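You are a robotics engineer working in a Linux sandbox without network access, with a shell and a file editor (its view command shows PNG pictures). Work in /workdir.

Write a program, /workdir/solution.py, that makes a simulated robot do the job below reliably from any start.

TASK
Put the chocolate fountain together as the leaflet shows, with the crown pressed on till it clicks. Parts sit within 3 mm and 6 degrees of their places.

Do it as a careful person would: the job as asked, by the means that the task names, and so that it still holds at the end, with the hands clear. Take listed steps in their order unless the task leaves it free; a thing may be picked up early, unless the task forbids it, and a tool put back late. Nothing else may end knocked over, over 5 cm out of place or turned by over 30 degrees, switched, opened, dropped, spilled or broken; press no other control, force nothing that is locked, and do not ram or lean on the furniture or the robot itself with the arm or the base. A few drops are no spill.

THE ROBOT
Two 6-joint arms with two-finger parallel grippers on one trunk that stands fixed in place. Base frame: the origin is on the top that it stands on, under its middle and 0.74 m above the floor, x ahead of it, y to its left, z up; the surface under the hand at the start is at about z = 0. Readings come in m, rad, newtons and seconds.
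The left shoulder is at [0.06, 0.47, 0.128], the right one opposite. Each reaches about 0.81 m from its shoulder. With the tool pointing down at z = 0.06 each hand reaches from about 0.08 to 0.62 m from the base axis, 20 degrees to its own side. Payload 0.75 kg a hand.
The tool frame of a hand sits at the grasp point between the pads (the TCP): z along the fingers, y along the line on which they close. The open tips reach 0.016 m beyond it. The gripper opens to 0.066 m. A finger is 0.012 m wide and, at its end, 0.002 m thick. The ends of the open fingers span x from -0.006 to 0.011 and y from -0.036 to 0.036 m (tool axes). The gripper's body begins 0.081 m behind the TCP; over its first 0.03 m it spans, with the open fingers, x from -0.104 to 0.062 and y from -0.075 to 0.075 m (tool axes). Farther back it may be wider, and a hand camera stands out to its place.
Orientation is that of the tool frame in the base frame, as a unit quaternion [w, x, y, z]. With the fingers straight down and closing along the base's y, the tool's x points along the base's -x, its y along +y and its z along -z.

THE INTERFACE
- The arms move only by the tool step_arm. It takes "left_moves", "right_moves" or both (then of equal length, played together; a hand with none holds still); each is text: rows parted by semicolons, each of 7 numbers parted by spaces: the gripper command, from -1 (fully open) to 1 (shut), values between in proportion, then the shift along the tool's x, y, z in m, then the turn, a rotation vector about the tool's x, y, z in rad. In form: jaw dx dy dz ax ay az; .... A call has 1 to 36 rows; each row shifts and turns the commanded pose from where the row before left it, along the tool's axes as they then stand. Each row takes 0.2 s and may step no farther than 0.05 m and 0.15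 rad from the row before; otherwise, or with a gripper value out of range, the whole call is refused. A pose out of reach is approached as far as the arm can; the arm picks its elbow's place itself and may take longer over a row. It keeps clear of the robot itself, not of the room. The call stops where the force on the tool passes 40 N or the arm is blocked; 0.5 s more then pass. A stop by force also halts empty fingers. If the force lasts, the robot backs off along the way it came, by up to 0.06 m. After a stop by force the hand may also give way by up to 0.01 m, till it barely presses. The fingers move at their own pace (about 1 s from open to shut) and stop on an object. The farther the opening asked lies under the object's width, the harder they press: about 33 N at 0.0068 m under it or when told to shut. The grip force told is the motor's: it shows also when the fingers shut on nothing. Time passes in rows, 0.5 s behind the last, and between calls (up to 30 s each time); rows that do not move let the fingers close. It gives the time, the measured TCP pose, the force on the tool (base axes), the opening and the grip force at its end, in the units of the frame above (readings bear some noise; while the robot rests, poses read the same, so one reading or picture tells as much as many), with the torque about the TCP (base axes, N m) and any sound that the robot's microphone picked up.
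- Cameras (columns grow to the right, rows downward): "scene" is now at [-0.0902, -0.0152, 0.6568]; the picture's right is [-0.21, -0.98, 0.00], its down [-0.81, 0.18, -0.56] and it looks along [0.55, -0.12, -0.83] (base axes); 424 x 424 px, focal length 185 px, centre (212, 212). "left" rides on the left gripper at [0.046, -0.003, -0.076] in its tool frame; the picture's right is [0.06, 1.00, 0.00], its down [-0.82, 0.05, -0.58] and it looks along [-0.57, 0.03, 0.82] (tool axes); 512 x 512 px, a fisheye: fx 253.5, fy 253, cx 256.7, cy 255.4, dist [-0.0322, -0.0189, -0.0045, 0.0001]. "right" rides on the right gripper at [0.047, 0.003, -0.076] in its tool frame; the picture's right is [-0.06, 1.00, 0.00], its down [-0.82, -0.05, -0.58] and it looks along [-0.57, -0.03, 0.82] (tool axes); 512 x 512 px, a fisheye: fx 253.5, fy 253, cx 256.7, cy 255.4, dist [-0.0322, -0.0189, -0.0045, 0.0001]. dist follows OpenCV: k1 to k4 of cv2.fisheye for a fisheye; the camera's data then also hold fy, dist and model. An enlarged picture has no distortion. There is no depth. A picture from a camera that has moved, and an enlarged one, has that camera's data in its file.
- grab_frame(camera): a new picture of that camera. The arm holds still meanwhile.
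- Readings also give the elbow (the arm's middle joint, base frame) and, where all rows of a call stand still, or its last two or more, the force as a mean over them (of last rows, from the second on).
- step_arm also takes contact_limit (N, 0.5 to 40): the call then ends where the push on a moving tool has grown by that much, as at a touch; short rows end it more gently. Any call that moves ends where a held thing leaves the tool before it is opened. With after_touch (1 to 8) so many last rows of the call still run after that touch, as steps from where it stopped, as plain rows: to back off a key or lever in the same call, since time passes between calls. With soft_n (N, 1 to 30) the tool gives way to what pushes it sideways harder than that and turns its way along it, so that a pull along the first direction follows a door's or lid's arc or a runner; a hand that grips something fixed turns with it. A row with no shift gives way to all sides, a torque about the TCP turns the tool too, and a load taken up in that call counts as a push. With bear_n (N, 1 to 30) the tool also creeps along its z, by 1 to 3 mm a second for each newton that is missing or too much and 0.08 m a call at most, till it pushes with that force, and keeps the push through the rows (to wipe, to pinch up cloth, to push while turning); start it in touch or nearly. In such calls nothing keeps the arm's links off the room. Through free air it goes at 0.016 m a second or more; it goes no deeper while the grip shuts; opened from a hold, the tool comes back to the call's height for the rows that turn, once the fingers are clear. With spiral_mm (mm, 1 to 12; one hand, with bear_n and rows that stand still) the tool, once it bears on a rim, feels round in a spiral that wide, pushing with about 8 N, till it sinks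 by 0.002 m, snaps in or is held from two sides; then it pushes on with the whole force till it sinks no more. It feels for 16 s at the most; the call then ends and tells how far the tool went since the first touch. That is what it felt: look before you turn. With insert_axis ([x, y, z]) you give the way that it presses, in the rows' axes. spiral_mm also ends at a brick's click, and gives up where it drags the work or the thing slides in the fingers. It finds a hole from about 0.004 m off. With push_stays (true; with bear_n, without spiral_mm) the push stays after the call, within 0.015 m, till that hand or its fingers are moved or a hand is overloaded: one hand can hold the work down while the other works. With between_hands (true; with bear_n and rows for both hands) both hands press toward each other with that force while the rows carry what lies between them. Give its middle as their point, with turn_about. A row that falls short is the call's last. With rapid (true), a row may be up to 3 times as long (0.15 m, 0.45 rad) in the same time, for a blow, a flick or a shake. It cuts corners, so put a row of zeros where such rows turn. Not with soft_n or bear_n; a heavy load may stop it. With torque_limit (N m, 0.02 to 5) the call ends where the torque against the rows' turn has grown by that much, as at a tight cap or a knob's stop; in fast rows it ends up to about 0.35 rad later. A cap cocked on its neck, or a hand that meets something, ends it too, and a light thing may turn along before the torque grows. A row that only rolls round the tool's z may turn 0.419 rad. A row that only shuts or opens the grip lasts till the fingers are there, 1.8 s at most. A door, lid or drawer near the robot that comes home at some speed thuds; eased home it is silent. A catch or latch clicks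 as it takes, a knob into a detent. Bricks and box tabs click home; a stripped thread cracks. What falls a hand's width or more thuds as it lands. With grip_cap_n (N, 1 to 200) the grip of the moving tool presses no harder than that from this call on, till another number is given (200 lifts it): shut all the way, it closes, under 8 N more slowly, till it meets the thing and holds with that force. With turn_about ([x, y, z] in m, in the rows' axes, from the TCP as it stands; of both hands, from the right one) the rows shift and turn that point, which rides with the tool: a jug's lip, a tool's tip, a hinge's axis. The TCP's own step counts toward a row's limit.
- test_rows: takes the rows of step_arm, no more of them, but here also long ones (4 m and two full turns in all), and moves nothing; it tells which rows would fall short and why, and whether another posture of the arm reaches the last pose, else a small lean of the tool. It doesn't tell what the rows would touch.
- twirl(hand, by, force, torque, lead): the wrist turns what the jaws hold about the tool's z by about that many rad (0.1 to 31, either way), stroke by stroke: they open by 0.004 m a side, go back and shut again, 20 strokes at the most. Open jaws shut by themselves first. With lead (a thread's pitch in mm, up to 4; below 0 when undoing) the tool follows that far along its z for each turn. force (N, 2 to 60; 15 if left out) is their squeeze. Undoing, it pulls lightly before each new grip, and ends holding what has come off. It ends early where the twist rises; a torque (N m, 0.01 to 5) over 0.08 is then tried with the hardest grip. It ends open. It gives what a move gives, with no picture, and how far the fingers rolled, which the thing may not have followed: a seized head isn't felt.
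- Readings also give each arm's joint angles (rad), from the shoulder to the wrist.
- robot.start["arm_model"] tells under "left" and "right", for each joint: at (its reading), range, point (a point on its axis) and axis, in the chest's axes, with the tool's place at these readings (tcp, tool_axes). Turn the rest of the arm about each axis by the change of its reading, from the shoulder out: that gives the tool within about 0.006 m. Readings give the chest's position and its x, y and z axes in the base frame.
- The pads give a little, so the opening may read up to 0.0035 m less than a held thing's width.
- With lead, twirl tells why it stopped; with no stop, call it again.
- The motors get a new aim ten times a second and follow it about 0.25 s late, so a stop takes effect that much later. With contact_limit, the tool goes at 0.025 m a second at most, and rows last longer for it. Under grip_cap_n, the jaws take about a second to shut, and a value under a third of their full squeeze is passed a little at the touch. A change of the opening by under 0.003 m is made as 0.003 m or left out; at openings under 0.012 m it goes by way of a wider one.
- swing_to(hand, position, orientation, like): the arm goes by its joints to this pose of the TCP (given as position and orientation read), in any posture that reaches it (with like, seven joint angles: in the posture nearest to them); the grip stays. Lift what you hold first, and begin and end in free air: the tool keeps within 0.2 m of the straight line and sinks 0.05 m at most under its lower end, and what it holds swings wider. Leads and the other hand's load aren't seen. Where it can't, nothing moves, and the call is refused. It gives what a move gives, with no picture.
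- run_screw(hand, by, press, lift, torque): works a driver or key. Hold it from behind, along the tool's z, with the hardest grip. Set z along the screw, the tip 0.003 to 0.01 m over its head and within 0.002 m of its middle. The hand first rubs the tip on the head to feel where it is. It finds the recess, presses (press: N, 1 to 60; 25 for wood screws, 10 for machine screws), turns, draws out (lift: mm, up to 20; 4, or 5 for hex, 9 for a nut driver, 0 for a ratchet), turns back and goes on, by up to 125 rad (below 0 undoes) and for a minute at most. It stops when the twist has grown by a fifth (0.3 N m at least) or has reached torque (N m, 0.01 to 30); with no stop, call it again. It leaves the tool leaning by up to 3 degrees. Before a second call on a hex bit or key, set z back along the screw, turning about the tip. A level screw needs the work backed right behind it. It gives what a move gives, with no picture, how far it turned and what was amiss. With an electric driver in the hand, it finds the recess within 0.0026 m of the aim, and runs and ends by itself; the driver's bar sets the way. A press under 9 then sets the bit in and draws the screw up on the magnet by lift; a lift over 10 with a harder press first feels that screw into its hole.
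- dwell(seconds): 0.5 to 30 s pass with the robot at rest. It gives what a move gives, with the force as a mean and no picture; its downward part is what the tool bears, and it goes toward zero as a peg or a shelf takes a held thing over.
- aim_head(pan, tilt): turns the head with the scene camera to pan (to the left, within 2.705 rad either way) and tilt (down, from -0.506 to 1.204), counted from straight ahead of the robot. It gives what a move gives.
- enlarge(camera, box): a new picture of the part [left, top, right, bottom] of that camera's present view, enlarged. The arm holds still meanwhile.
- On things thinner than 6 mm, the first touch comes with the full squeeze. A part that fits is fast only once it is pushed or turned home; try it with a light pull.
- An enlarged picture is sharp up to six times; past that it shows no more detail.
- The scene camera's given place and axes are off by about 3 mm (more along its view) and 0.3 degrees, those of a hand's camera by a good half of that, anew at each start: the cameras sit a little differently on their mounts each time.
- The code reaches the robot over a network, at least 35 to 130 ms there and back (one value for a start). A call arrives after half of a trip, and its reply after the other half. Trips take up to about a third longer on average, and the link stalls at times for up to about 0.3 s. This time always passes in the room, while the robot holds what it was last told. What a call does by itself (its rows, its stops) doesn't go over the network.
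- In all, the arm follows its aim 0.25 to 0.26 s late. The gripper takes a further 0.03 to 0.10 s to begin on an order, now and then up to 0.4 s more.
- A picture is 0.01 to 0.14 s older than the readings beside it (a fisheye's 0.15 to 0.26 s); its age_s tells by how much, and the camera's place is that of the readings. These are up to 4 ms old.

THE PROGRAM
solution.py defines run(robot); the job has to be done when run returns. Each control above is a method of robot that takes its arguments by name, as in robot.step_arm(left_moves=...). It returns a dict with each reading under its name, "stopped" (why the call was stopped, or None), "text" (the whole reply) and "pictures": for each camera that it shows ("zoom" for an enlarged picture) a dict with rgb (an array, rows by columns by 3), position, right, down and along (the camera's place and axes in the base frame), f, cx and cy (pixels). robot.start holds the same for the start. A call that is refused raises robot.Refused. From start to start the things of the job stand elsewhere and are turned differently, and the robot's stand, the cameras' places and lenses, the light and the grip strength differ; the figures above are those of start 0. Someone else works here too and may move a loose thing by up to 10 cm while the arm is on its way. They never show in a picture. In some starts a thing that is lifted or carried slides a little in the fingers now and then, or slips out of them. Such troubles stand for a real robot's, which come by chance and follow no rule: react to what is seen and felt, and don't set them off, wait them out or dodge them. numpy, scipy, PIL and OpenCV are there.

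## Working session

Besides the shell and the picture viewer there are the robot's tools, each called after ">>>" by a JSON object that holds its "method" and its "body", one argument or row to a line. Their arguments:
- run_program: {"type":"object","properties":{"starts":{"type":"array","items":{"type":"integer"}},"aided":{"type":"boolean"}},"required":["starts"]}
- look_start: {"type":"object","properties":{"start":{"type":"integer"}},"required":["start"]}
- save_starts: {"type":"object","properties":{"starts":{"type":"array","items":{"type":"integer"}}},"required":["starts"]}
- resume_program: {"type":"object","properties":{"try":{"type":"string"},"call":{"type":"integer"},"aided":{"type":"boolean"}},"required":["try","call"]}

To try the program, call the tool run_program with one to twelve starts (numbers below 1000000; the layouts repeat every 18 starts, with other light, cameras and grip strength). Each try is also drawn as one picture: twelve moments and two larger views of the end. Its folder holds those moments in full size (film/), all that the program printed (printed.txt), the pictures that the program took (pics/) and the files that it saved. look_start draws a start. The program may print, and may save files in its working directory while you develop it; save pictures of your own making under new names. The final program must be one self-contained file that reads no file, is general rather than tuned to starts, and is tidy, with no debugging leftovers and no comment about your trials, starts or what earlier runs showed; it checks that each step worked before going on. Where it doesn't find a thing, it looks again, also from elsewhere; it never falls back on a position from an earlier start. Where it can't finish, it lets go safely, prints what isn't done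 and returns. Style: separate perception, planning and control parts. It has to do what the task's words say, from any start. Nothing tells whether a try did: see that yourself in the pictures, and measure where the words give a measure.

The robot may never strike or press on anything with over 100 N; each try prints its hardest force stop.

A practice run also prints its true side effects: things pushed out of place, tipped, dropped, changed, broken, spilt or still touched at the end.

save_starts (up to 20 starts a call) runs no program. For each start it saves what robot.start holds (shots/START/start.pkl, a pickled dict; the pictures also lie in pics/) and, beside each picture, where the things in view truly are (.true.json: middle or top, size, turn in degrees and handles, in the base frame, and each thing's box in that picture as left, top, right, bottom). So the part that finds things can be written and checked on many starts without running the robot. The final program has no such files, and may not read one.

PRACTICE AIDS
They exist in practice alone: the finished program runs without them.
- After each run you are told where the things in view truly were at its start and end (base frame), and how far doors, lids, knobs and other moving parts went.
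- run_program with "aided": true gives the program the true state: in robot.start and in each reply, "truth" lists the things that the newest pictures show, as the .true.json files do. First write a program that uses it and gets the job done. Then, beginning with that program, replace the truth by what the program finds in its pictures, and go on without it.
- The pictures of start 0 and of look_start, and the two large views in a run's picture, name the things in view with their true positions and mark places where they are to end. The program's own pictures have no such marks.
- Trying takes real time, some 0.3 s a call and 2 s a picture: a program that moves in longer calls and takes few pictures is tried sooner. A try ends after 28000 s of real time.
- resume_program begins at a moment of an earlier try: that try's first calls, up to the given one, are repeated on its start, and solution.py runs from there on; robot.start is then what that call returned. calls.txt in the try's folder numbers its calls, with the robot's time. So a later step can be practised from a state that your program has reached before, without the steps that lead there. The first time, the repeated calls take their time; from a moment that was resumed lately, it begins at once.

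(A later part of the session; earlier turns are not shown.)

>>> {"method": "run_program", "body": {
  "starts": [0,2,5],
  "aided": true
}}

```text
start 0: the program ran to its end; ended at 1106 s after 704 calls; force stops 0; side effects: cf guide is still touched; picture: runs/012_start0/film.png
truly, at the start (base frame, m): fountain base middle [0.235, -0.082, 0.052], turned -52.0 degrees; basin middle [0.34, 0.171, 0.018], turned 90.0 degrees; auger middle [0.499, -0.214, 0.098], turned -74.0 degrees; tower middle [0.518, -0.354, 0.083], turned 179.0 degrees; large tier middle [0.178, -0.314, 0.018], turned 174.0 degrees; middle tier middle [0.236, -0.524, 0.018], turned 119.0 degrees; small tier middle [0.472, -0.013, 0.018], turned 168.0 degrees; auger guide middle [0.33, 0.347, 0.017], turned -110.0 degrees; crown middle [0.222, 0.36, 0.011], turned -11.0 degrees; drying peg middle [0.499, -0.214, 0.015], turned -74.0 degrees; leaflet middle [0.656, 0.099, 0.133], turned -90.0 degrees
truly, at the end (base frame, m): fountain base middle [0.235, -0.082, 0.052], turned -52.0 degrees; basin middle [0.235, -0.082, 0.092], turned -17.0 degrees; auger middle [0.235, -0.082, 0.171], turned -52.0 degrees; tower middle [0.235, -0.082, 0.16], turned -50.0 degrees; large tier middle [0.235, -0.082, 0.125], turned 104.0 degrees; middle tier middle [0.235, -0.082, 0.161], turned 106.0 degrees; small tier middle [0.235, -0.082, 0.197], turned 162.0 degrees; auger guide middle [0.237, -0.081, 0.292], turned 159.0 degrees; crown middle [0.244, -0.085, 0.247], turned -150.0 degrees; drying peg middle [0.501, -0.217, 0.015], turned -74.0 degrees
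[73] RESULT basin [-0.43 -0.38  0.61] lean 0.1 [0.074, 0.109] [0.236, -0.083, 0.092] 0
[148] RESULT auger [-0.19  0.44  0.21] lean 0.3 [0.087, 0.255] [0.235, -0.082, 0.171] 0
[214] RESULT tower [-1.34 -0.54  0.36] lean 0.1 [0.077, 0.243] [0.235, -0.081, 0.16] 0
[277] RESULT large tier [0.24 0.02 1.  ] lean 0.1 [0.107, 0.143] [0.235, -0.081, 0.125] 0
[335] RESULT middle tier [0.27 0.04 0.82] lean 0.1 [0.143, 0.178] [0.235, -0.081, 0.161] 0
[411] RESULT small tier [ 0.2  -0.19  1.13] lean 0.3 [0.179, 0.214] [0.236, -0.081, 0.197] 0
[605] RESULT crown [ 0.57 -0.32  1.35] lean 0.3 [0.236, 0.258] [0.236, -0.082, 0.247] 0
[704] EXC e,lambda self,*a,**k:f(old,self,*a,**k))
                                                              ~^^^^^^^^^^^^^^^^^
  File "solution.py", line 1906, in _
    return old(self)
  File "solution.py", line 1680, in run
    self.insert()
    ~~~~~~~~~~~^^
  File "solution.py", line 1846, in <lambda>
    old=getattr(cls,name);setattr(cls,name,lambda self,*a,**k:f(old,self,*a,**k))
                                                              ~^^^^^^^^^^^^^^^^^
  File "solution.py", line 1895, in _
    try: return old(self)
                ~~~^^^^^^
  File "solution.py", line 1803, in insert
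    raise Setback(f"the {self.part} does not go down")
<run_path>.Setback: the guide does no
[704] END t 1460 cpu 248

start 2: the program ran to its end; ended at 412 s after 240 calls; force stops 0; side effects: none; picture: runs/012_start2/film.png
truly, at the start (base frame, m): fountain base middle [0.207, -0.016, 0.052], turned 97.0 degrees; basin middle [0.196, 0.264, 0.018], turned -160.0 degrees; auger middle [0.468, -0.128, 0.098], turned -94.0 degrees; tower middle [0.34, -0.296, 0.083], turned -124.0 degrees; large tier middle [0.198, -0.218, 0.018], turned -94.0 degrees; middle tier middle [0.426, -0.451, 0.018], turned 51.0 degrees; small tier middle [0.381, -0.004, 0.018], turned -99.0 degrees; auger guide middle [0.263, 0.466, 0.017], turned 106.0 degrees; crown middle [0.393, 0.225, 0.011], turned 119.0 degrees; leaflet middle [0.579, 0.235, 0.133], turned -91.0 degrees; drying peg middle [0.468, -0.128, 0.015], turned -94.0 degrees
truly, at the end (base frame, m): fountain base middle [0.207, -0.016, 0.052], turned 97.0 degrees; basin middle [0.207, -0.016, 0.092], turned 123.0 degrees; auger middle [0.207, -0.016, 0.171], turned -85.0 degrees; tower middle [0.207, -0.015, 0.16], turned -154.0 degrees; large tier middle [0.199, -0.217, 0.018], turned -97.0 degrees; middle tier middle [0.426, -0.451, 0.018], turned 51.0 degrees; small tier middle [0.381, -0.004, 0.018], turned -99.0 degrees; auger guide middle [0.263, 0.466, 0.017], turned 106.0 degrees; crown middle [0.393, 0.225, 0.011], turned 119.0 degrees; drying peg middle [0.467, -0.129, 0.015], turned -94.0 degrees
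[87] RESULT basin [-0.37  0.42  0.23] lean 0.0 [0.074, 0.109] [0.207, -0.016, 0.092] 0
[160] RESULT auger [-0.04  0.06  0.16] lean 0.4 [0.087, 0.255] [0.207, -0.016, 0.171] 0
[225] RESULT tower [-1.04  0.    0.67] lean 0.1 [0.077, 0.243] [0.207, -0.015, 0.16] 0
[240] STOPPED stopped in row 5 (right hand): the held thing left the tool; the commanded pose is now the measured one
[240] EXC ~~~~~~~^^
  File "solution.py", line 1846, in <lambda>
    old=getattr(cls,name);setattr(cls,name,lambda self,*a,**k:f(old,self,*a,**k))
                                                              ~^^^^^^^^^^^^^^^^^
  File "solution.py", line 1895, in _
    try: return old(self)
                ~~~^^^^^^
  File "solution.py", line 1751, in carry
    shop.travel(self.hand, self.world.solve(self.hand, self.goal(self.step.gates[0][0] * MM)))
    ~~~~~~~~~~~^^^^^^^^^^^^^^^^^^^^^^^^^^^^^^^^^^^^^^^^^^^^^^^^^^^^^^^^^^^^^^^^^^^^^^^^^^^^^^^
  File "solution.py", line 1645, in travel
    raise Setback(f"the {hand} arm was stopped on its way")
<run_path>.Setback: the right arm was stopped o
[240] END t 444 cpu 108

start 5: the program ran to its end; ended at 505 s after 282 calls; force stops 0; side effects: cf large is still touched; picture: runs/012_start5/film.png
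truly, at the start (base frame, m): fountain base middle [0.26, -0.096, 0.052], turned 96.0 degrees; basin middle [0.285, 0.112, 0.018], turned -92.0 degrees; auger middle [0.542, -0.24, 0.098], turned -88.0 degrees; tower middle [0.445, -0.115, 0.083], turned 70.0 degrees; large tier middle [0.21, -0.324, 0.018], turned 168.0 degrees; middle tier middle [0.483, -0.388, 0.018], turned 18.0 degrees; small tier middle [0.454, 0.015, 0.018], turned 12.0 degrees; auger guide middle [0.37, 0.284, 0.017], turned -43.0 degrees; crown middle [0.481, 0.188, 0.011], turned 116.0 degrees; drying peg middle [0.542, -0.24, 0.015], turned -88.0 degrees; leaflet middle [0.67, 0.17, 0.133], turned -90.0 degrees
truly, at the end (base frame, m): fountain base middle [0.26, -0.096, 0.052], turned 96.0 degrees; basin middle [0.26, -0.095, 0.092], turned -84.0 degrees; auger middle [0.261, -0.095, 0.171], turned -84.0 degrees; tower middle [0.262, -0.094, 0.16], turned 77.0 degrees; large tier middle [0.261, -0.095, 0.155], turned 112.0 degrees; middle tier middle [0.483, -0.388, 0.018], turned 18.0 degrees; small tier middle [0.454, 0.015, 0.018], turned 12.0 degrees; auger guide middle [0.37, 0.284, 0.017], turned -43.0 degrees; crown middle [0.481, 0.188, 0.011], turned 116.0 degrees; drying peg middle [0.542, -0.24, 0.015], turned -88.0 degrees
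[83] RESULT basin [0.32 0.04 0.58] lean 0.2 [0.074, 0.109] [0.26, -0.095, 0.092] 0
[158] RESULT auger [ 0.08  0.32 -0.28] lean 0.5 [0.087, 0.255] [0.26, -0.095, 0.171] 0
[232] RESULT tower [0.56 0.3  0.46] lean 0.1 [0.077, 0.243] [0.261, -0.095, 0.16] 0
[282] EXC ,self.step.on)
    ~~~^^^^^^
  File "solution.py", line 1766, in observe
    self.check_hold(0.7, 0.7, stack)
    ~~~~~~~~~~~~~~~^^^^^^^^^^^^^^^^^
  File "solution.py", line 1846, in <lambda>
    old=getattr(cls,name);setattr(cls,name,lambda self,*a,**k:f(old,self,*a,**k))
                                                              ~^^^^^^^^^^^^^^^^^
  File "solution.py", line 1888, in _
    old(self,*a);G=self.world.pose(self.part,self.tool);N=inv(self.grasp.tool(np.zeros(3),0));p=UP*(self.grasp.tips+8)*MM
    ~~~^^^^^^^^^
  File "solution.py", line 1725, in check_hold
    raise Setback(f"the {self.part} is not seen in the hand")
<run_path>.Setback: the large tier is not seen in
[282] END t 577 cpu 128
```

```bash
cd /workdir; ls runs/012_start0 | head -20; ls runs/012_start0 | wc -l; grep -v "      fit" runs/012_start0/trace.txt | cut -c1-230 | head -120
```

```text
calls.txt
film
film.png
fits.pkl
log.pkl
o_0015_scene.jpg
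o_0016_scene.jpg
o_0017_scene.jpg
o_0018_scene.jpg
o_0019_scene.jpg
o_0020_scene.jpg
o_0021_scene.jpg
o_0022_scene.jpg
o_0023_scene.jpg
o_0024_scene.jpg
o_0025_scene.jpg
o_0026_scene.jpg
o_0029_left.jpg
o_0032_left.jpg
o_0034_left.jpg
321
[2]     move left 2 dq [ 82.04 -69.41  70.84   0.02 -27.61  61.65] miss [ 0.12 -0.42 -0.2   0.14  0.   -0.  ] [-1.41  0.51  2.9 ] F [1.9, 2.1, 3.3]
[4]     move right 3 dq [-59.8  -42.85  25.96   0.02  -9.16 -39.51] miss [-0.31 -0.27 -0.3  -0.21  0.05 -0.08] [-1.31 -1.61  2.9 ] F [1.8, -2.5, 3.5]
[26] == fetch basin Grasp(hand='left', tips=4.5, width=36.5, tilt=0.4363323129985824, fetch=np.float64(5.934119456780721), fit=np.float64(4.1887902047863905)) t 93
[27]     jaw left 0.0585 0.058 0.0
[28]     move left 1 dq [-77.51  38.68  12.52  22.76 -43.76 -52.28] miss [ 0.22  0.08  0.47 -0.17 -0.47 -0.01] [-0.31  1.63 -2.88] F [-2.1, 1.6, -2.0]
[30]     move left 2 dq [ 1.22  5.88  0.15  3.42 -6.09 -2.6 ] miss [-0.07  0.22 -0.5   0.21  0.35 -0.25] [ 1.41 -1.46  1.07] F [0.6, 1.1, -0.9]
[31]     move left 1 dq [ 0.    0.    0.   -0.55  0.49  0.24] miss [-0.06 -0.08  0.03  0.24  0.   -0.34] [ 0.06 -0.09  0.59] F [-0.9, 2.0, -1.0]
[33]     move left 2 dq [ 1.62  5.58  0.29  3.5  -6.54 -2.28] miss [ 0.04 -0.01 -0.15 -0.34  0.14  0.43] [ 0.2  -0.29  0.51] F [-0.8, -0.2, -1.1]
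[35]     jaw left 0 0.0362 33.1
[36]     move left 2 dq [-0.01 -5.   -2.59 -5.26  6.82  6.22] miss [-0.35  0.28  0.07 -0.3   0.1   0.06] [-2.9  -1.   -2.63] F [0.2, -0.3, -3.0]
[37]     hold [1.24 0.52 0.07] [-0.14 -0.56  0.07] gap 0.0362
[37] == carry basin  t 110
[38]     move left 2 dq [-11.62  30.33 -64.66 -43.75  38.56 107.89] miss [0.16 0.18 0.1  0.66 0.45 0.21] [ 2.55  2.93 -3.53] F [-5.5, 11.4, -4.4]
[39]     hold [1.18 0.58 0.29] [-0.06 -0.82  0.03] gap 0.0362
[40]     jaw right 0.066 0.066 0.2
[42]     move right 1 dq [  39.04   49.21   -5.42   42.4    -0.83 -117.62] miss [-0.04  0.12  0.19 -0.16 -0.53  0.  ] [ 1.07 -0.48 -2.42] F [-3.2, -1.6, -1.0]
[42] == insert basin  t 127
[43]     hold [1.19 0.57 0.24] [-0.04 -0.79  0.02] gap 0.036
[45]   OBS basin off [ 1.39  3.36 38.06  1.91  0.74  1.49] sd [0.28 0.44 0.35 0.25 0.23 4.54]
[46]     move left 1 dq [-0.1  -0.89  0.   -0.58 -0.5   2.06] miss [-0.03  0.45  0.11  0.07 -0.54 -0.09] [ 0.72 -1.44 -4.85] F [3.9, -11.9, 1.1]
[47]     move left 1 dq [ 0.   -0.51  0.    0.    0.42 -0.14] miss [-0.02  0.02 -0.15  0.16  0.19 -0.02] [0.17 0.28 0.38] F [-2.1, 2.5, -2.3]
[48]     hold [1.39 0.21 0.03] [ 0.03 -0.82 -0.01] gap 0.036
[50]   OBS basin off [ 0.74  0.29 48.75  0.4  -0.47  0.37] sd [0.27 0.3  0.21 0.16 0.16 2.03]
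[50]   LOWER from [ 0.74  0.29 48.75  0.4  -0.47  0.37]
[51]     move left 1 dq [ 0.14  0.    3.19 -1.01 -3.08  1.5 ] miss [-0.04 -0.06  0.09  0.21 -0.27 -0.25] [ 0.55 -0.33  0.07] F [1.0, -3.7, -1.0]
[52]     move left 1 dq [ 0.    0.    3.12 -0.47 -3.18  0.37] miss [-0.02  0.09 -0.25  0.15 -0.15  0.24] [ 0.86 -1.12  0.58] F [2.7, -5.7, -0.4]
[52]   LOWERED basin 17.0 True [ 1.   -0.88 17.62 -0.44 -0.32  1.1 ]
[53]     hold [ 1.44  0.24 -0.09] [ 0.16 -0.72 -0.07] gap 0.036
[55]   OBS basin off [ 0.83 -1.43 18.27 -0.54 -0.31  1.03] sd [0.22 0.2  0.2  0.15 0.15 1.65]
[56]     move left 1 dq [ 0.    0.09  0.    0.    0.44 -0.19] miss [ 0.   -0.22  0.31 -0.06  0.14 -0.02] [-0.83  1.38  0.24] F [-1.6, 3.9, -2.8]
[57]     move left 1 dq [ 0.    0.    0.    0.   -0.45 -0.15] miss [ 0.02  0.07 -0.15 -0.13  0.06  0.21] [ 0.   -0.42  0.33] F [1.6, -2.2, -0.4]
[58]     hold [ 1.42  0.26 -0.1 ] [ 0.04 -0.72 -0.02] gap 0.036
[60]   OBS basin off [ 0.5  -1.26 17.93 -0.57 -0.19  1.34] sd [0.24 0.22 0.29 0.24 0.21 1.5 ]
[61]     move left 1 dq [ 0.    0.    0.    0.07  0.39 -0.31] miss [ 0.01 -0.07  0.19  0.16 -0.32 -0.29] [ 0.86 -0.05 -0.36] F [0.3, 0.9, -1.7]
[62]     move left 1 dq [ 0.    0.    0.   -0.22  0.13  0.27] miss [ 0.02  0.09 -0.16 -0.29  0.32  0.04] [-0.95  0.02  0.15] F [-0.1, -0.5, 0.1]
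[63]     move left 1 dq [ 0.    0.    0.    0.26 -0.14  0.18] miss [ 0.   -0.04  0.13 -0.02 -0.03 -0.13] [-0.14  0.34 -0.31] F [-0.1, 0.6, -2.0]
[63]   LOWER from [-0.25  0.5  17.   -0.12  0.13  1.48]
[64]     move left 1 dq [ 0.59  2.2   0.   -1.94  0.    7.27] miss [ 0.16 -0.15 -0.12 -0.65  0.24  0.08] [-0.42 -0.24  2.88] F [1.8, -3.0, 1.9]
[64]   LOWERED basin -3.0 True [-0.71 -0.07 -0.   -0.8   0.74 -4.17]
[65]     hold [ 1.36  0.18 -0.3 ] [-0.14 -0.16  0.06] gap 0.036
[67]   OBS basin off [ 0.21 -0.61  0.   -0.29 -0.39 -4.16] sd [0.2  0.19 0.21 0.15 0.15 1.36]
[67] == let_go basin  t 163
[69]     jaw left 0.0485 0.0481 0.0
[70]     move left 3 dq [ 3.21 -5.7  -3.89  0.45 10.08 -0.77] miss [ 0.05  0.12  0.11 -0.17 -0.43  0.05] [ 0.71 -1.1  -1.25] F [4.2, -8.8, 1.1]
[73] RESULT basin [-0.43 -0.38  0.61] lean 0.1 [0.074, 0.109] [0.236, -0.083, 0.092] 0
[73] == fetch auger Grasp(hand='right', tips=132, width=12, tilt=0.6981317007977318, fetch=np.float64(0.6981317007977318), fit=np.float64(1.0681229165005917)) t 171
[75]     move left 1 dq [ 82.11 -71.85  52.98  23.17   6.74 -66.24] miss [-0.04 -1.2  -0.35  0.01  0.38 -0.21] [-4.51 -1.79  6.3 ] F [-1.2, -0.8, -0.4]
[76]     jaw right 0.034 0.034 0.1
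[77]     move right 1 dq [  3.87 -15.21   2.7  -22.17 -41.    96.79] miss [-0.34  0.06 -0.1   0.1   0.47 -0.21] [ 0.27 -2.05 -0.52] F [-1.1, -1.3, -1.7]
[79]     move right 2 dq [ 1.29  7.75 -2.53 -0.03 -5.36 -1.41] miss [ 0.17  0.02  0.16  0.08 -0.26 -0.05] [-0.56  1.2  -0.71] F [4.3, 1.4, 1.3]
[81]     move right 2 dq [ 0.83  5.7  -2.38  0.64 -3.49 -0.42] miss [-0.18  0.09  0.1   0.72  0.04 -0.83] [-0.08 -0.28 -1.1 ] F [0.6, 0.1, 0.1]
[83]     move right 1 dq [ 0.3   0.    0.   -0.95 -0.67  1.24] miss [ 0.2  -0.01 -0.1  -0.33  0.11  0.56] [-0.58  1.09  0.38] F [1.9, 1.8, 0.3]
[84]     move right 1 dq [ 0.    0.    0.   -0.7   0.    0.77] miss [-0.08  0.05 -0.    0.37 -0.01 -0.61] [ 0.2   0.02 -0.17] F [0.2, -0.6, 0.9]
[85]     jaw right 0 0.0104 33.1
[86]     move right 2 dq [-0.03 -2.13 -5.14 -2.64  7.03  3.2 ] miss [-0.03  0.27 -0.34 -0.64  0.11  0.69] [ 1.84 -0.91 -0.49] F [6.0, 2.9, 0.5]
[87]     hold [-1.81 -1.67  1.05] [ 0.02  0.19 -0.01] gap 0.0104
[87] == carry auger  t 192
[88]     move right 2 dq [ 40.45 -18.62   6.71 -18.48  10.36  29.14] miss [-0.24 -0.25  0.06  0.18  0.3  -0.22] [ 0.5  -2.05  0.76] F [0.8, 1.7, -0.6]
[89]     hold [-2.33 -1.63  1.72] [ 0.01  0.61 -0.01] gap 0.0104
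[90]     jaw left 0.066 0.066 0.1
[92]     move left 1 dq [-104.58   38.34    8.05   39.48  -55.56  -54.7 ] miss [-0.19  0.81 -0.34 -0.57  0.43  0.05] [-1.34 -0.98 -5.2 ] F [0.3, -2.6, -2.7]
[92] == insert auger  t 205
[93]     hold [-2.5  -1.53  2.1 ] [ 0.    0.54 -0.  ] gap 0.0104
[95]   OBS auger off [ 2.39 -1.55 44.41 -0.02 -0.3  -0.68] sd [0.3  0.19 0.24 0.16 0.2  1.57]
[96]     move right 1 dq [ 0.    0.    0.    0.87  0.   -0.92] miss [ 0.14  0.06 -0.14 -0.23  0.1   0.51] [-0.23  0.4   0.41] F [0.2, 1.0, 0.1]
[96]   LOWER from [-0.95  0.12 44.64  0.1   0.07 -0.25]
[97]     move right 1 dq [-0.17  0.    4.2   0.   -4.37 -0.17] miss [ 0.2  -0.    0.45  0.02 -0.11 -0.09] [-1.82 -0.38 -3.09] F [1.7, -1.8, -3.8]
[97]   LOWERED auger 23.0 True [-2.44 -1.74 19.93 -0.14  0.04  0.33]
[98]     hold [-2.14 -1.59  1.46] [ 0.05  0.35 -0.04] gap 0.0104
[100]   OBS auger off [-2.71 -2.71 19.61 -0.22  0.2   1.16] sd [0.29 0.15 0.19 0.14 0.17 1.32]
[101]     move right 1 dq [ 0.   -0.09  0.   -0.65 -0.64  1.16] miss [ 0.02 -0.44  0.02  0.03 -0.45  0.03] [-0.11  0.25  3.98] F [2.5, 3.8, 2.8]
[102]     move right 1 dq [ 0.    0.42  0.    0.    0.42 -0.18] miss [ 0.07  0.08  0.   -0.01  0.03  0.05] [-0.44  0.3  -0.7 ] F [2.3, -0.1, 0.8]
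[103]     move right 1 dq [ 0.   -0.15  0.    0.    0.   -0.34] miss [ 0.06  0.1   0.02  0.14 -0.06  0.17] [-0.56  0.6  -0.8 ] F [1.4, 2.0, -0.3]
[104]     move right 1 dq [-0.19  0.    0.    0.    0.    0.  ] miss [ 0.14  0.03 -0.04  0.25  0.03 -0.16] [-1.47  0.8  -0.  ] F [1.1, 1.2, 0.9]
[105]     move right 1 dq [ 0.    0.    0.   -0.63  0.    0.66] miss [-0.05 -0.02  0.06 -0.04 -0.34  0.07] [0.66 0.46 0.46] F [3.1, 1.4, 2.5]
[106]     hold [-2.06 -1.5   1.22] [ 0.06  0.36 -0.05] gap 0.0104
[108]   OBS auger off [ 0.57  0.39 21.54  0.75 -0.14  0.5 ] sd [0.28 0.15 0.17 0.13 0.17 1.16]
[109]     move right 1 dq [0.   0.   0.   0.   0.12 0.32] miss [ 0.08  0.12 -0.14  0.53 -0.12 -0.25] [-1.29  1.72  0.42] F [-0.6, 2.0, 0.5]
[110]     move right 1 dq [ 0.   -0.09  0.   -0.55  0.26  0.  ] miss [ 0.01  0.12 -0.05 -0.14  0.01  0.3 ] [ 0.42  0.22 -0.51] F [0.6, 1.2, -0.1]
[111]     move right 1 dq [0.   0.   0.   0.   0.   0.07] miss [-0.02  0.02 -0.08  0.18  0.2   0.16] [-0.4 -0.1  0. ] F [-0.1, -1.9, -2.8]
[112]     move right 1 dq [ 0.   -0.19  0.    0.    0.   -0.58] miss [ 0.08  0.03 -0.01  0.03  0.07  0.21] [-0.62  0.18 -0.31] F [0.7, 0.3, -0.8]
[113]     move right 1 dq [ 0.    0.1   0.    0.   -0.15 -0.65] miss [-0.02 -0.04  0.03  0.2   0.31 -0.21] [-0.75 -0.77 -0.61] F [0.4, -0.1, -2.3]
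[114]     hold [-2.17 -1.5   1.38] [ 0.07  0.4  -0.06] gap 0.0104
[116]   OBS auger off [-2.04 -2.15 21.06  0.23  0.03  1.27] sd [0.28 0.14 0.17 0.13 0.17 1.06]
[117]     move right 1 dq [ 0.    0.37 -0.49 -0.5   0.    1.02] miss [ 0.21 -0.05  0.01 -0.25  0.21  0.12] [-1.1  -0.26 -0.16] F [-0.8, -1.5, -3.0]
[118]     move right 1 dq [ 0.    0.    0.    0.   -0.21 -0.28] miss [-0.11  0.    0.05  0.32 -0.44 -0.06] [0.38 0.97 0.55] F [1.4, 2.9, 1.7]
[119]     move right 1 dq [ 0.    0.    0.    0.    0.36 -0.44] miss [-0.02 -0.05  0.02  0.27  0.03  0.09] [-0.6   0.01  0.2 ] F [0.0, 2.5, 0.6]
[120]     move right 1 dq [ 0.    0.    0.   -0.56  0.    0.87] miss [ 0.13  0.02 -0.02 -0.01  0.03  0.1 ] [-0.8   0.4  -0.04] F [1.1, 0.5, -0.2]
[121]     move right 1 dq [ 0.    0.    0.    0.    0.   -0.61] miss [-0.07 -0.   -0.02  0.08  0.25  0.13] [-0.  -0.7 -0.4] F [0.6, 0.7, -2.0]
[122]     hold [-2.09 -1.47  1.26] [ 0.1   0.4  -0.08] gap 0.0104
[124]   OBS auger off [-1.06 -1.87 21.21  0.22  0.06  0.76] sd [0.27 0.14 0.17 0.13 0.17 0.98]
[125]     move right 1 dq [ 0.    0.    0.    0.   -0.41  0.  ] miss [ 0.09  0.06 -0.15  0.63  0.08 -0.52] [-1.9   1.33  0.52] F [1.4, 4.2, 1.6]
[126]     move right 1 dq [ 0.    0.24  0.   -0.96  0.    1.01] miss [-0.    0.12 -0.09  0.41  0.27 -0.45] [-1.02  0.25 -0.85] F [0.0, -1.4, -2.8]
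[127]     move right 1 dq [-0.17 -0.25  0.    0.   -0.1   0.  ] miss [ 0.17 -0.24  0.06  0.02  0.    0.14] [-1.43 -0.13  1.3 ] F [1.4, 2.0, -0.9]
[128]     move right 1 dq [ 0.    0.16  0.   -0.48  0.    0.54] miss [-0.04  0.   -0.09  0.36  0.13 -0.2 ] [-0.56  0.2   0.39] F [0.7, 2.1, 1.8]
[129]     move right 1 dq [ 0.    0.    0.    0.    0.   -0.66] miss [ 0.03 -0.07  0.09 -0.17  0.    0.32] [-0.  -0.5 -0.2] F [0.3, 1.8, 0.8]
[130]     hold [-1.99 -1.49  1.22] [ 0.09  0.47 -0.08] gap 0.0104
[132]   OBS auger off [-0.91 -1.7  21.74  0.23  0.06  1.01] sd [0.27 0.14 0.16 0.13 0.16 0.92]
[133]     move right 1 dq [ 0.    0.08  0.    0.   -0.38  0.  ] miss [ 0.18 -0.04 -0.03 -0.36 -0.15  0.35] [-0.21  0.57  0.84] F [0.5, 0.7, -0.3]
[134]     move right 1 dq [ 0.    0.    0.    0.    0.2  -0.08] miss [-0.07  0.05 -0.1   0.18  0.1  -0.18] [0.11 0.1  0.14] F [0.1, 3.8, -0.1]
[135]     move right 1 dq [0.   0.04 0.   0.   0.   0.  ] miss [ 0.04 -0.01  0.   -0.12  0.33  0.2 ] [-0.34 -0.88 -0.69] F [-0.7, -0.9, -2.3]
[136]     move right 1 dq [ 0.    0.    0.    0.   -0.34  0.  ] miss [-0.05 -0.    0.    0.08  0.15 -0.13] [-0.07 -0.46 -0.34] F [0.1, -1.9, -2.1]
[137]     move right 1 dq [ 0.    0.    0.    0.   -0.16  0.05] miss [-0.08 -0.07  0.08  0.23 -0.1  -0.28] [-0.07 -0.1   0.15] F [0.9, 1.7, -0.2]
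[137]   LOWER from [-0.3   0.21 22.48  0.51 -0.11  1.12]
[138]     move right 1 dq [ 0.    0.75  1.46  0.   -1.7  -0.33] miss [ 0.12 -0.02  0.44 -0.27 -0.18  0.36] [-0.61 -0.84 -2.71] F [-1.9, -2.0, -3.9]
[139]     move right 1 dq [ 0.    0.4   1.67 -0.76 -2.23  1.69] miss [-0.05 -0.2  -0.25  0.15 -0.23 -0.3 ] [0.5  1.06 3.76] F [1.2, 3.5, 0.6]
[139]   LOWERED auger -3.0 True [ 1.24  2.55  0.89  0.69 -0.07  0.6 ]
[140]     hold [-1.74 -1.44  1.13] [ 0.06  1.03 -0.05] gap 0.0104
[142]   OBS auger off [-0.38  0.47  0.52 -0.01  0.46  0.92] sd [0.28 0.15 0.18 0.13 0.18 0.94]
[142] == let_go auger  t 269
[144]     jaw right 0.024 0.0245 0.0
[145]     move right 3 dq [  1.34 -10.55  -2.18   0.15  12.8   -0.11] miss [ 0.17 -0.19 -0.52 -0.26  0.07  0.13] [-0.12  0.6   4.92] F [0.5, 1.2, 2.5]
[148] RESULT auger [-0.19  0.44  0.21] lean 0.3 [0.087, 0.255] [0.235, -0.082, 0.171] 0
[148] == fetch tower Grasp(hand='right', tips=90, width=40.8, tilt=0.8726646259971648, fetch=np.float64(4.886921905584122), fit=np.float64(0.8726646259971648)) t 280
[150]     move left 1 dq [104.73 -37.9   -7.1  -39.01  54.74  54.64] miss [-0.02 -1.06  0.37  0.25 -0.16 -0.02] [-3.61 -0.49  2.  ] F [-1.6, -2.6, -3.1]
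[151]     jaw right 0.0628 0.0624 0.0
[152]     move right 2 dq [-30.08  62.94 -52.12 -38.14  53.7  103.65] miss [-0.12  0.09  0.4   0.37 -0.43  0.  ] [ 0.15 -0.39 -3.59] F [-0.3, -0.2, 0.0]
[154]     move right 2 dq [-3.45 -2.23  8.86 -0.46 -7.53  2.57] miss [-0.    0.95 -0.3   0.13 -0.27  0.21] [ 1.35  1.1  -6.98] F [7.5, 4.9, -0.2]
[155]     move right 1 dq [ 0.   -0.74  0.   -0.13  0.62 -0.16] miss [-0.    0.02  0.07  0.16  0.01 -0.24] [-0.53  0.12 -0.75] F [5.7, 3.0, -0.9]
[157]     move right 2 dq [-2.7  -1.37  6.77 -0.73 -6.02  2.11] miss [-0.07  0.11 -0.39  0.04  0.26 -0.02] [ 0.61 -0.12  0.88] F [2.5, 2.0, -1.5]
```

View /workdir/runs/012_start0/film.png

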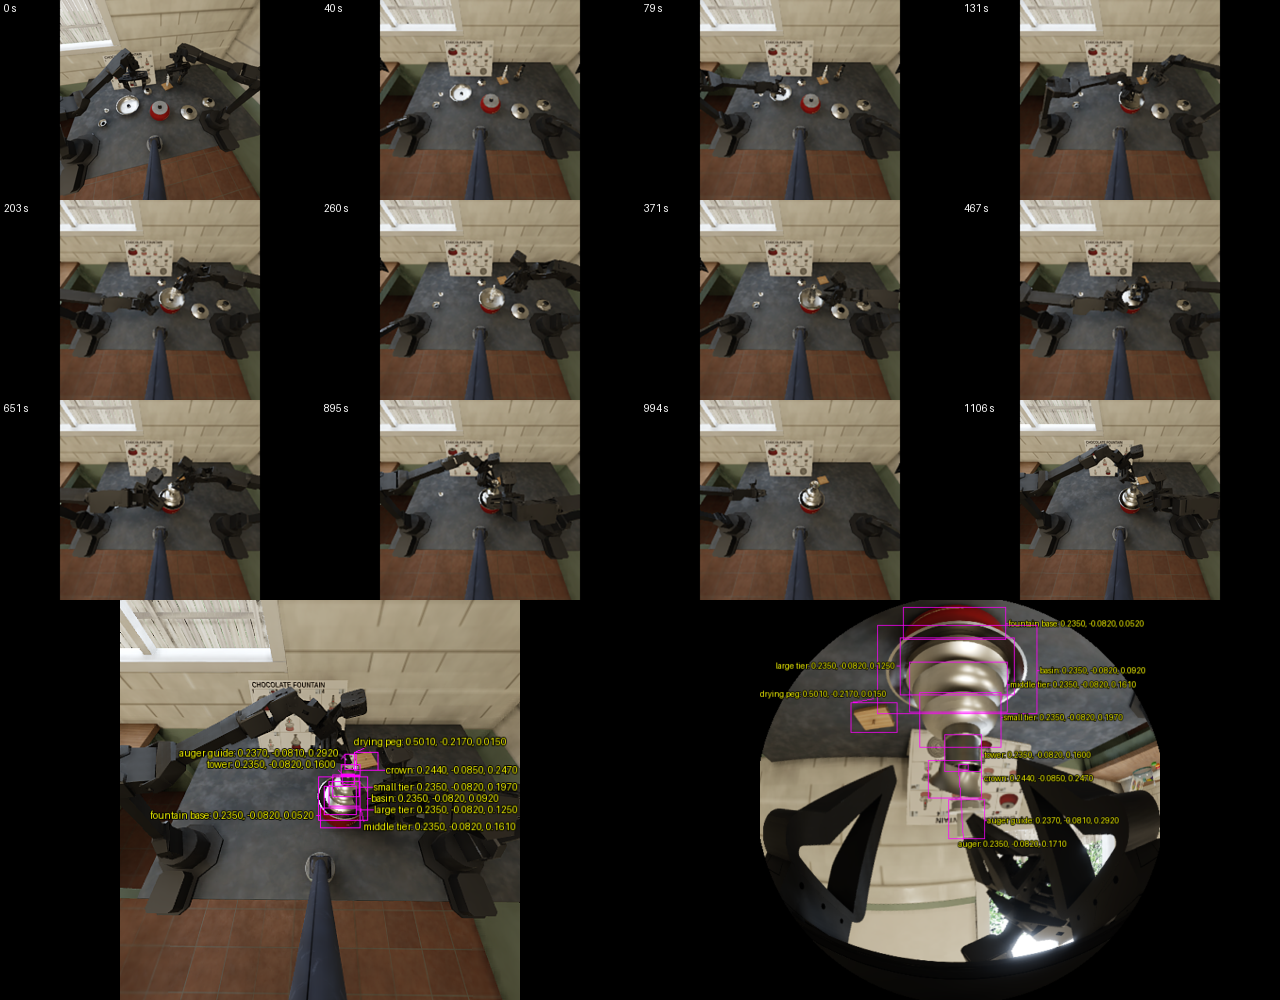

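```bash
cd /workdir && grep -v "      fit\|    move\|    hold" runs/012_start0/trace.txt | cut -c1-130 | sed -n '32,175p'
```

```text
[132]   OBS auger off [-0.91 -1.7  21.74  0.23  0.06  1.01] sd [0.27 0.14 0.16 0.13 0.16 0.92]
[137]   LOWER from [-0.3   0.21 22.48  0.51 -0.11  1.12]
[139]   LOWERED auger -3.0 True [ 1.24  2.55  0.89  0.69 -0.07  0.6 ]
[142]   OBS auger off [-0.38  0.47  0.52 -0.01  0.46  0.92] sd [0.28 0.15 0.18 0.13 0.18 0.94]
[142] == let_go auger  t 269
[144]     jaw right 0.024 0.0245 0.0
[148] RESULT auger [-0.19  0.44  0.21] lean 0.3 [0.087, 0.255] [0.235, -0.082, 0.171] 0
[148] == fetch tower Grasp(hand='right', tips=90, width=40.8, tilt=0.8726646259971648, fetch=np.float64(4.886921905584122), fit=np
[151]     jaw right 0.0628 0.0624 0.0
[161]     jaw right 0 0.0398 32.9
[163] == carry tower  t 306
[166]     jaw left 0.066 0.066 0.1
[168] == insert tower  t 327
[171]   OBS tower off [ -2.39  -4.05 198.77  -0.26   0.03   0.09] sd [0.32 0.26 0.33 0.15 0.16 0.74]
[176]   OBS tower off [ -0.88   0.15 194.83  -0.02   0.24  -1.31] sd [0.29 0.24 0.29 0.14 0.14 0.74]
[176]   LOWER from [ -0.88   0.15 194.83  -0.02   0.24  -1.31]
[179]   LOWERED tower 135.0 True [ -0.38   0.63 135.42   0.1   -0.06   0.43]
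[182]   OBS tower off [ -0.51   0.29 135.24   0.07  -0.04   0.48] sd [0.25 0.19 0.25 0.13 0.13 0.74]
[182]   LOWER from [ -0.51   0.29 135.24   0.07  -0.04   0.48]
[186]   LOWERED tower 60.0 True [-0.2   2.02 59.6  -0.07  0.03  0.39]
[189]   OBS tower off [-0.13  2.06 59.3   0.05  0.02  0.4 ] sd [0.23 0.15 0.18 0.12 0.14 0.74]
[191]   LOWER from [-0.01  0.74 61.29  0.15  0.05 -0.09]
[193]   LOWERED tower 18.0 True [-0.81 -0.24 16.86  0.05  0.17  0.05]
[196]   OBS tower off [-0.71 -0.45 16.73  0.    0.17 -0.07] sd [0.25 0.15 0.17 0.11 0.13 0.75]
[204]   OBS tower off [-0.39 -0.28 17.76  0.25  0.1  -0.48] sd [0.24 0.15 0.16 0.11 0.13 0.75]
[204]   LOWER from [-0.39 -0.28 17.76  0.25  0.1  -0.48]
[205]   LOWERED tower -3.0 True [-0.04  2.41  1.26  0.12 -0.4   0.54]
[208]   OBS tower off [ 0.01  1.44  0.76 -0.25 -0.34  0.57] sd [0.26 0.18 0.17 0.11 0.13 0.81]
[208] == let_go tower  t 399
[210]     jaw right 0.0528 0.0529 0.0
[214] RESULT tower [-1.34 -0.54  0.36] lean 0.1 [0.077, 0.243] [0.235, -0.081, 0.16] 0
[214] == fetch large tier Grasp(hand='right', tips=25, width=53, tilt=0.7853981633974483, fetch=np.float64(2.6179938779914944), fi
[217]     jaw right 0.066 0.0658 0.1
[228]     jaw right 0 0.052 32.2
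[230] == carry large tier  t 439
[233]     jaw left 0.066 0.066 0.1
[235] == insert large tier  t 461
[238]   OBS large tier off [ -4.67   0.3  162.34  -0.69   1.25   0.1 ] sd [0.3  0.28 0.25 0.17 0.2  0.7 ]
[243]   OBS large tier off [ -1.76  -1.14 167.    -0.4    0.26  -2.03] sd [0.28 0.25 0.22 0.16 0.18 0.7 ]
[243]   LOWER from [ -1.76  -1.14 167.    -0.4    0.26  -2.03]
[247]   LOWERED large tier 80.0 True [-0.15  1.49 80.18  0.19  0.05 -0.07]
[250]   OBS large tier off [-0.71  0.76 80.05  0.24  0.14  0.05] sd [0.2  0.15 0.14 0.14 0.15 0.7 ]
[250]   LOWER from [-0.71  0.76 80.05  0.24  0.14  0.05]
[252]   LOWERED large tier 40.0 True [ 1.99  1.22 41.66  0.18 -0.23 -0.04]
[255]   OBS large tier off [ 1.63  0.49 41.03  0.3  -0.22 -0.  ] sd [0.19 0.15 0.14 0.13 0.14 0.71]
[263]   OBS large tier off [-1.12  0.27 40.79 -0.02  0.07  0.39] sd [0.23 0.17 0.14 0.13 0.15 0.71]
[266]   LOWER from [-0.56 -0.01 40.4  -0.26  0.17 -0.16]
[268]   LOWERED large tier -3.0 True [-0.04  0.79  2.02  0.62 -0.18 -0.22]
[271]   OBS large tier off [ 0.28 -0.33  1.18 -0.05 -0.08 -0.23] sd [0.19 0.15 0.15 0.13 0.15 0.77]
[271] == let_go large tier  t 531
[273]     jaw right 0.065 0.0649 0.1
[277] RESULT large tier [0.24 0.02 1.  ] lean 0.1 [0.107, 0.143] [0.235, -0.081, 0.125] 0
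[277] == fetch middle tier Grasp(hand='right', tips=25, width=47, tilt=0.7853981633974483, fetch=np.float64(1.3962634015954636), f
[280]     jaw right 0.066 0.0649 0.0
[289]     jaw right 0 0.0456 32.4
[291] == carry middle tier  t 570
[295]     jaw left 0.066 0.066 0.0
[297] == insert middle tier  t 593
[300]   OBS middle tier off [ -0.89  -0.82 127.43  -0.24   0.75   0.02] sd [0.21 0.15 0.18 0.14 0.14 0.7 ]
[304]   OBS middle tier off [ -0.64   0.25 130.49  -0.03   0.19  -0.13] sd [0.18 0.14 0.15 0.13 0.12 0.7 ]
[304]   LOWER from [ -0.64   0.25 130.49  -0.03   0.19  -0.13]
[306]   LOWERED middle tier 84.0 True [-2.37  0.8  84.54  0.43  0.05 -0.1 ]
[309]   OBS middle tier off [-2.08 -0.6  83.49  0.32  0.22 -0.08] sd [0.18 0.13 0.16 0.12 0.12 0.7 ]
[317]   OBS middle tier off [-1.92  1.23 83.5   0.53 -0.1  -0.15] sd [0.17 0.13 0.14 0.12 0.12 0.7 ]
[319]   LOWER from [-0.31 -0.12 82.99  0.24  0.05 -1.13]
[321]   LOWERED middle tier 40.0 True [ 0.43  0.5  40.37 -0.13 -0.14 -0.92]
[324]   OBS middle tier off [ 0.1  -0.24 39.68 -0.24 -0.09 -0.84] sd [0.15 0.13 0.16 0.13 0.12 0.7 ]
[324]   LOWER from [ 0.1  -0.24 39.68 -0.24 -0.09 -0.84]
[326]   LOWERED middle tier -3.0 True [ 0.6   1.51  1.5   0.71 -0.22 -0.94]
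[329]   OBS middle tier off [ 0.11  0.34  1.13 -0.59  0.64 -0.91] sd [0.15 0.14 0.14 0.14 0.13 0.76]
[329] == let_go middle tier  t 651
[331]     jaw right 0.059000000000000004 0.0587 0.0
[335] RESULT middle tier [0.27 0.04 0.82] lean 0.1 [0.143, 0.178] [0.235, -0.081, 0.161] 0
[335] == fetch small tier Grasp(hand='right', tips=25, width=41, tilt=0.7853981633974483, fetch=np.float64(1.2217304763960306), fi
[338]     jaw right 0.063 0.0626 0.0
[349]     jaw right 0 0.0394 33.2
[351] == carry small tier  t 690
[354]     jaw left 0.066 0.066 0.0
[356] == insert small tier  t 707
[359]   OBS small tier off [ -1.24  -1.09 102.28   1.42  -0.62   0.35] sd [0.2  0.14 0.19 0.15 0.16 0.67]
[363]   OBS small tier off [-1.75 -0.23 93.84 -0.18  0.27  0.46] sd [0.17 0.13 0.15 0.14 0.14 0.67]
[364]   LOWER from [-1.77  0.44 95.32 -0.05  0.16  0.39]
[366]   LOWERED small tier 48.0 True [-0.86 -0.72 46.4   0.27 -0.21  0.98]
[369]   OBS small tier off [-1.18 -1.13 46.    0.12 -0.27  1.01] sd [0.17 0.13 0.15 0.14 0.15 0.68]
[377]   OBS small tier off [-0.12 -1.23 47.43  0.14  0.01  1.36] sd [0.17 0.13 0.16 0.13 0.14 0.68]
[384]   OBS small tier off [ 0.08 -0.68 47.28  0.24 -0.09  1.72] sd [0.16 0.13 0.15 0.13 0.14 0.68]
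[392]   OBS small tier off [ 0.42 -0.61 47.77  0.32 -0.19  2.2 ] sd [0.16 0.13 0.15 0.13 0.14 0.68]
[396]   OBS small tier off [-0.52 -0.27 47.73  0.34  0.02  2.82] sd [0.15 0.12 0.14 0.13 0.14 0.68]
[399]   LOWER from [-0.01  0.26 48.57  0.39 -0.1   3.01]
[402]   LOWERED small tier -3.0 True [ 2.    1.24  2.17  0.72 -0.42  3.55]
[405]   OBS small tier off [ 0.32  0.24  2.02  1.35 -1.29  3.66] sd [0.18 0.18 0.25 0.27 0.22 0.74]
[405] == let_go small tier  t 787
[407]     jaw right 0.053 0.0534 0.1
[411] RESULT small tier [ 0.2  -0.19  1.13] lean 0.3 [0.179, 0.214] [0.236, -0.081, 0.197] 0
[411] == fetch crown Grasp(hand='left', tips=8, width=54, tilt=0.6108652381980153, fetch=np.float64(0.5235987755982988), fit=np.fl
[413]     jaw left 0.066 0.066 0.0
[429]     jaw left 0 0.0529 32.6
[431] == carry crown  t 823
[435]     jaw right 0.066 0.066 0.0
[436] == insert crown  t 868
[439]   OBS crown off [ 11.7  -15.82   9.9    5.07   1.72   5.62] sd [0.59 0.72 0.45 0.25 0.28 0.75]
[447]   OBS crown off [ 2.17 -3.01 22.03  3.47  3.79  1.48] sd [0.23 0.2  0.23 0.19 0.2  0.75]
[454]   OBS crown off [ 0.69 -1.69 40.75  0.22  0.57 -0.8 ] sd [0.23 0.19 0.21 0.17 0.18 0.75]
[456]   LOWER from [-0.13  0.41 41.3   0.24  0.4  -2.04]
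[458]   LOWERED crown 11.0 True [ 0.32  1.47  7.62  0.57  0.4  -0.86]
[461]   OBS crown off [ 0.66  2.8   8.63  0.55  0.32 -0.65] sd [0.37 0.27 0.35 0.21 0.21 0.75]
[469]   OBS crown off [-0.24  1.49 15.61 -0.37 -0.1  -1.36] sd [0.35 0.26 0.3  0.2  0.19 0.75]
[476]   OBS crown off [ 0.78 -1.51 10.21 -0.39  0.05 -1.39] sd [0.34 0.25 0.28 0.2  0.19 0.75]
[484]   OBS crown off [-0.45 -0.53 13.   -0.04  0.07 -1.99] sd [0.34 0.25 0.28 0.2  0.19 0.75]
[486]   LOWER from [ 0.19  0.24 11.88  0.13  0.05 -1.93]
[487]   LOWERED crown -3.0 False [-0.02 -0.95  9.12 -1.56 -0.21 -1.57]
[490]   OBS crown off [ 0.5  -0.7   9.01  0.32 -0.33 -1.43] sd [0.37 0.27 0.3  0.21 0.21 0.81]
[494]   OBS crown off [ 0.88 -0.34 10.88  0.47  0.34 -0.13] sd [0.34 0.25 0.27 0.2  0.19 0.8 ]
[502]   OBS crown off [ 0.19 -0.57  9.39  0.65 -0.13 -1.07] sd [0.35 0.25 0.27 0.2  0.19 0.8 ]
[510]   OBS crown off [ 0.7  -0.03 11.52  0.22 -0.18 -0.32] sd [0.35 0.25 0.27 0.2  0.19 0.8 ]
[515]   LOWER from [ 0.24  0.09 10.76 -0.    0.16  0.03]
[516]   LOWERED crown -3.0 False [-0.94 -0.31  9.01 -1.26 -0.02 -0.42]
[519]   OBS crown off [ 0.9  -0.78  8.8   0.69  0.08 -0.26] sd [0.37 0.27 0.29 0.21 0.21 0.85]
[523]   OBS crown off [-0.24 -0.69  8.4   0.67 -0.22 -0.47] sd [0.16 0.14 0.13 0.16 0.17 0.85]
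[531]   OBS crown off [-0.56 -0.45 11.7   0.72  0.16  0.07] sd [0.15 0.14 0.12 0.16 0.17 0.84]
[539]   OBS crown off [ 0.35  1.43 12.09 -0.09 -0.09  0.75] sd [0.35 0.25 0.26 0.21 0.21 0.84]
[547]   OBS crown off [ 1.29 -2.65 11.35 -0.38 -0.53  0.25] sd [0.16 0.14 0.12 0.17 0.18 0.83]
[555]   OBS crown off [ 0.05  0.25 10.25  0.21  0.19  0.97] sd [0.16 0.14 0.12 0.17 0.17 0.83]
[555]   LOWER from [ 0.05  0.25 10.25  0.21  0.19  0.97]
[556]   LOWERED crown -3.0 False [-1.15  0.51  3.43 -0.38 -0.15  0.36]
[559]   OBS crown off [-0.03  1.6   2.91  4.6  -0.    0.7 ] sd [0.16 0.15 0.13 0.2  0.19 0.87]
[563]   OBS crown off [ 0.75 -0.18 12.62 -0.12 -0.54  3.15] sd [0.17 0.16 0.12 0.18 0.19 0.85]
[568]   OBS crown off [ 1.54 -0.79 10.94 -0.28 -0.25  3.36] sd [0.15 0.14 0.11 0.18 0.18 0.84]
[576]   OBS crown off [ 1.94 -0.6  11.13  0.03 -0.56  3.12] sd [0.16 0.15 0.12 0.18 0.18 0.84]
[584]   OBS crown off [-0.04 -1.4  10.74 -0.07  0.13  3.01] sd [0.15 0.15 0.12 0.18 0.18 0.83]
[592]   OBS crown off [ 0.82 -0.66 11.3   0.21  0.35  3.57] sd [0.15 0.15 0.12 0.18 0.17 0.83]
[595]   LOWER from [-0.19 -0.16 11.17  0.33  0.42  3.05]
[596]   LOWERED crown -3.0 True [ 0.35 -1.34  2.17 -0.46  0.01  3.05]
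[599]   OBS crown off [ 0.16  1.35  2.29  2.92 -0.03  3.33] sd [0.38 0.28 0.28 0.26 0.26 0.87]
[599] == let_go crown  t 1186
[601]     jaw left 0.066 0.0656 0.0
[605] RESULT crown [ 0.57 -0.32  1.35] lean 0.3 [0.236, 0.258] [0.236, -0.082, 0.247] 0
[605] == fetch guide Grasp(hand='left', tips=19, width=17.8, tilt=0.6108652381980153, fetch=np.float64(0.17453292519943295), fit=n
[607]     jaw left 0.039799999999999995 0.0398 0.0
[627]     jaw left 0 0.0165 33.3
[629] == carry guide  t 1236
[633]     jaw right 0.066 0.066 0.0
[634] == insert guide  t 1288
[637]   OBS guide off [31.46 -5.47 18.78  7.74 -1.38  8.92] sd [0.58 0.71 0.83 0.35 0.34 0.79]
```

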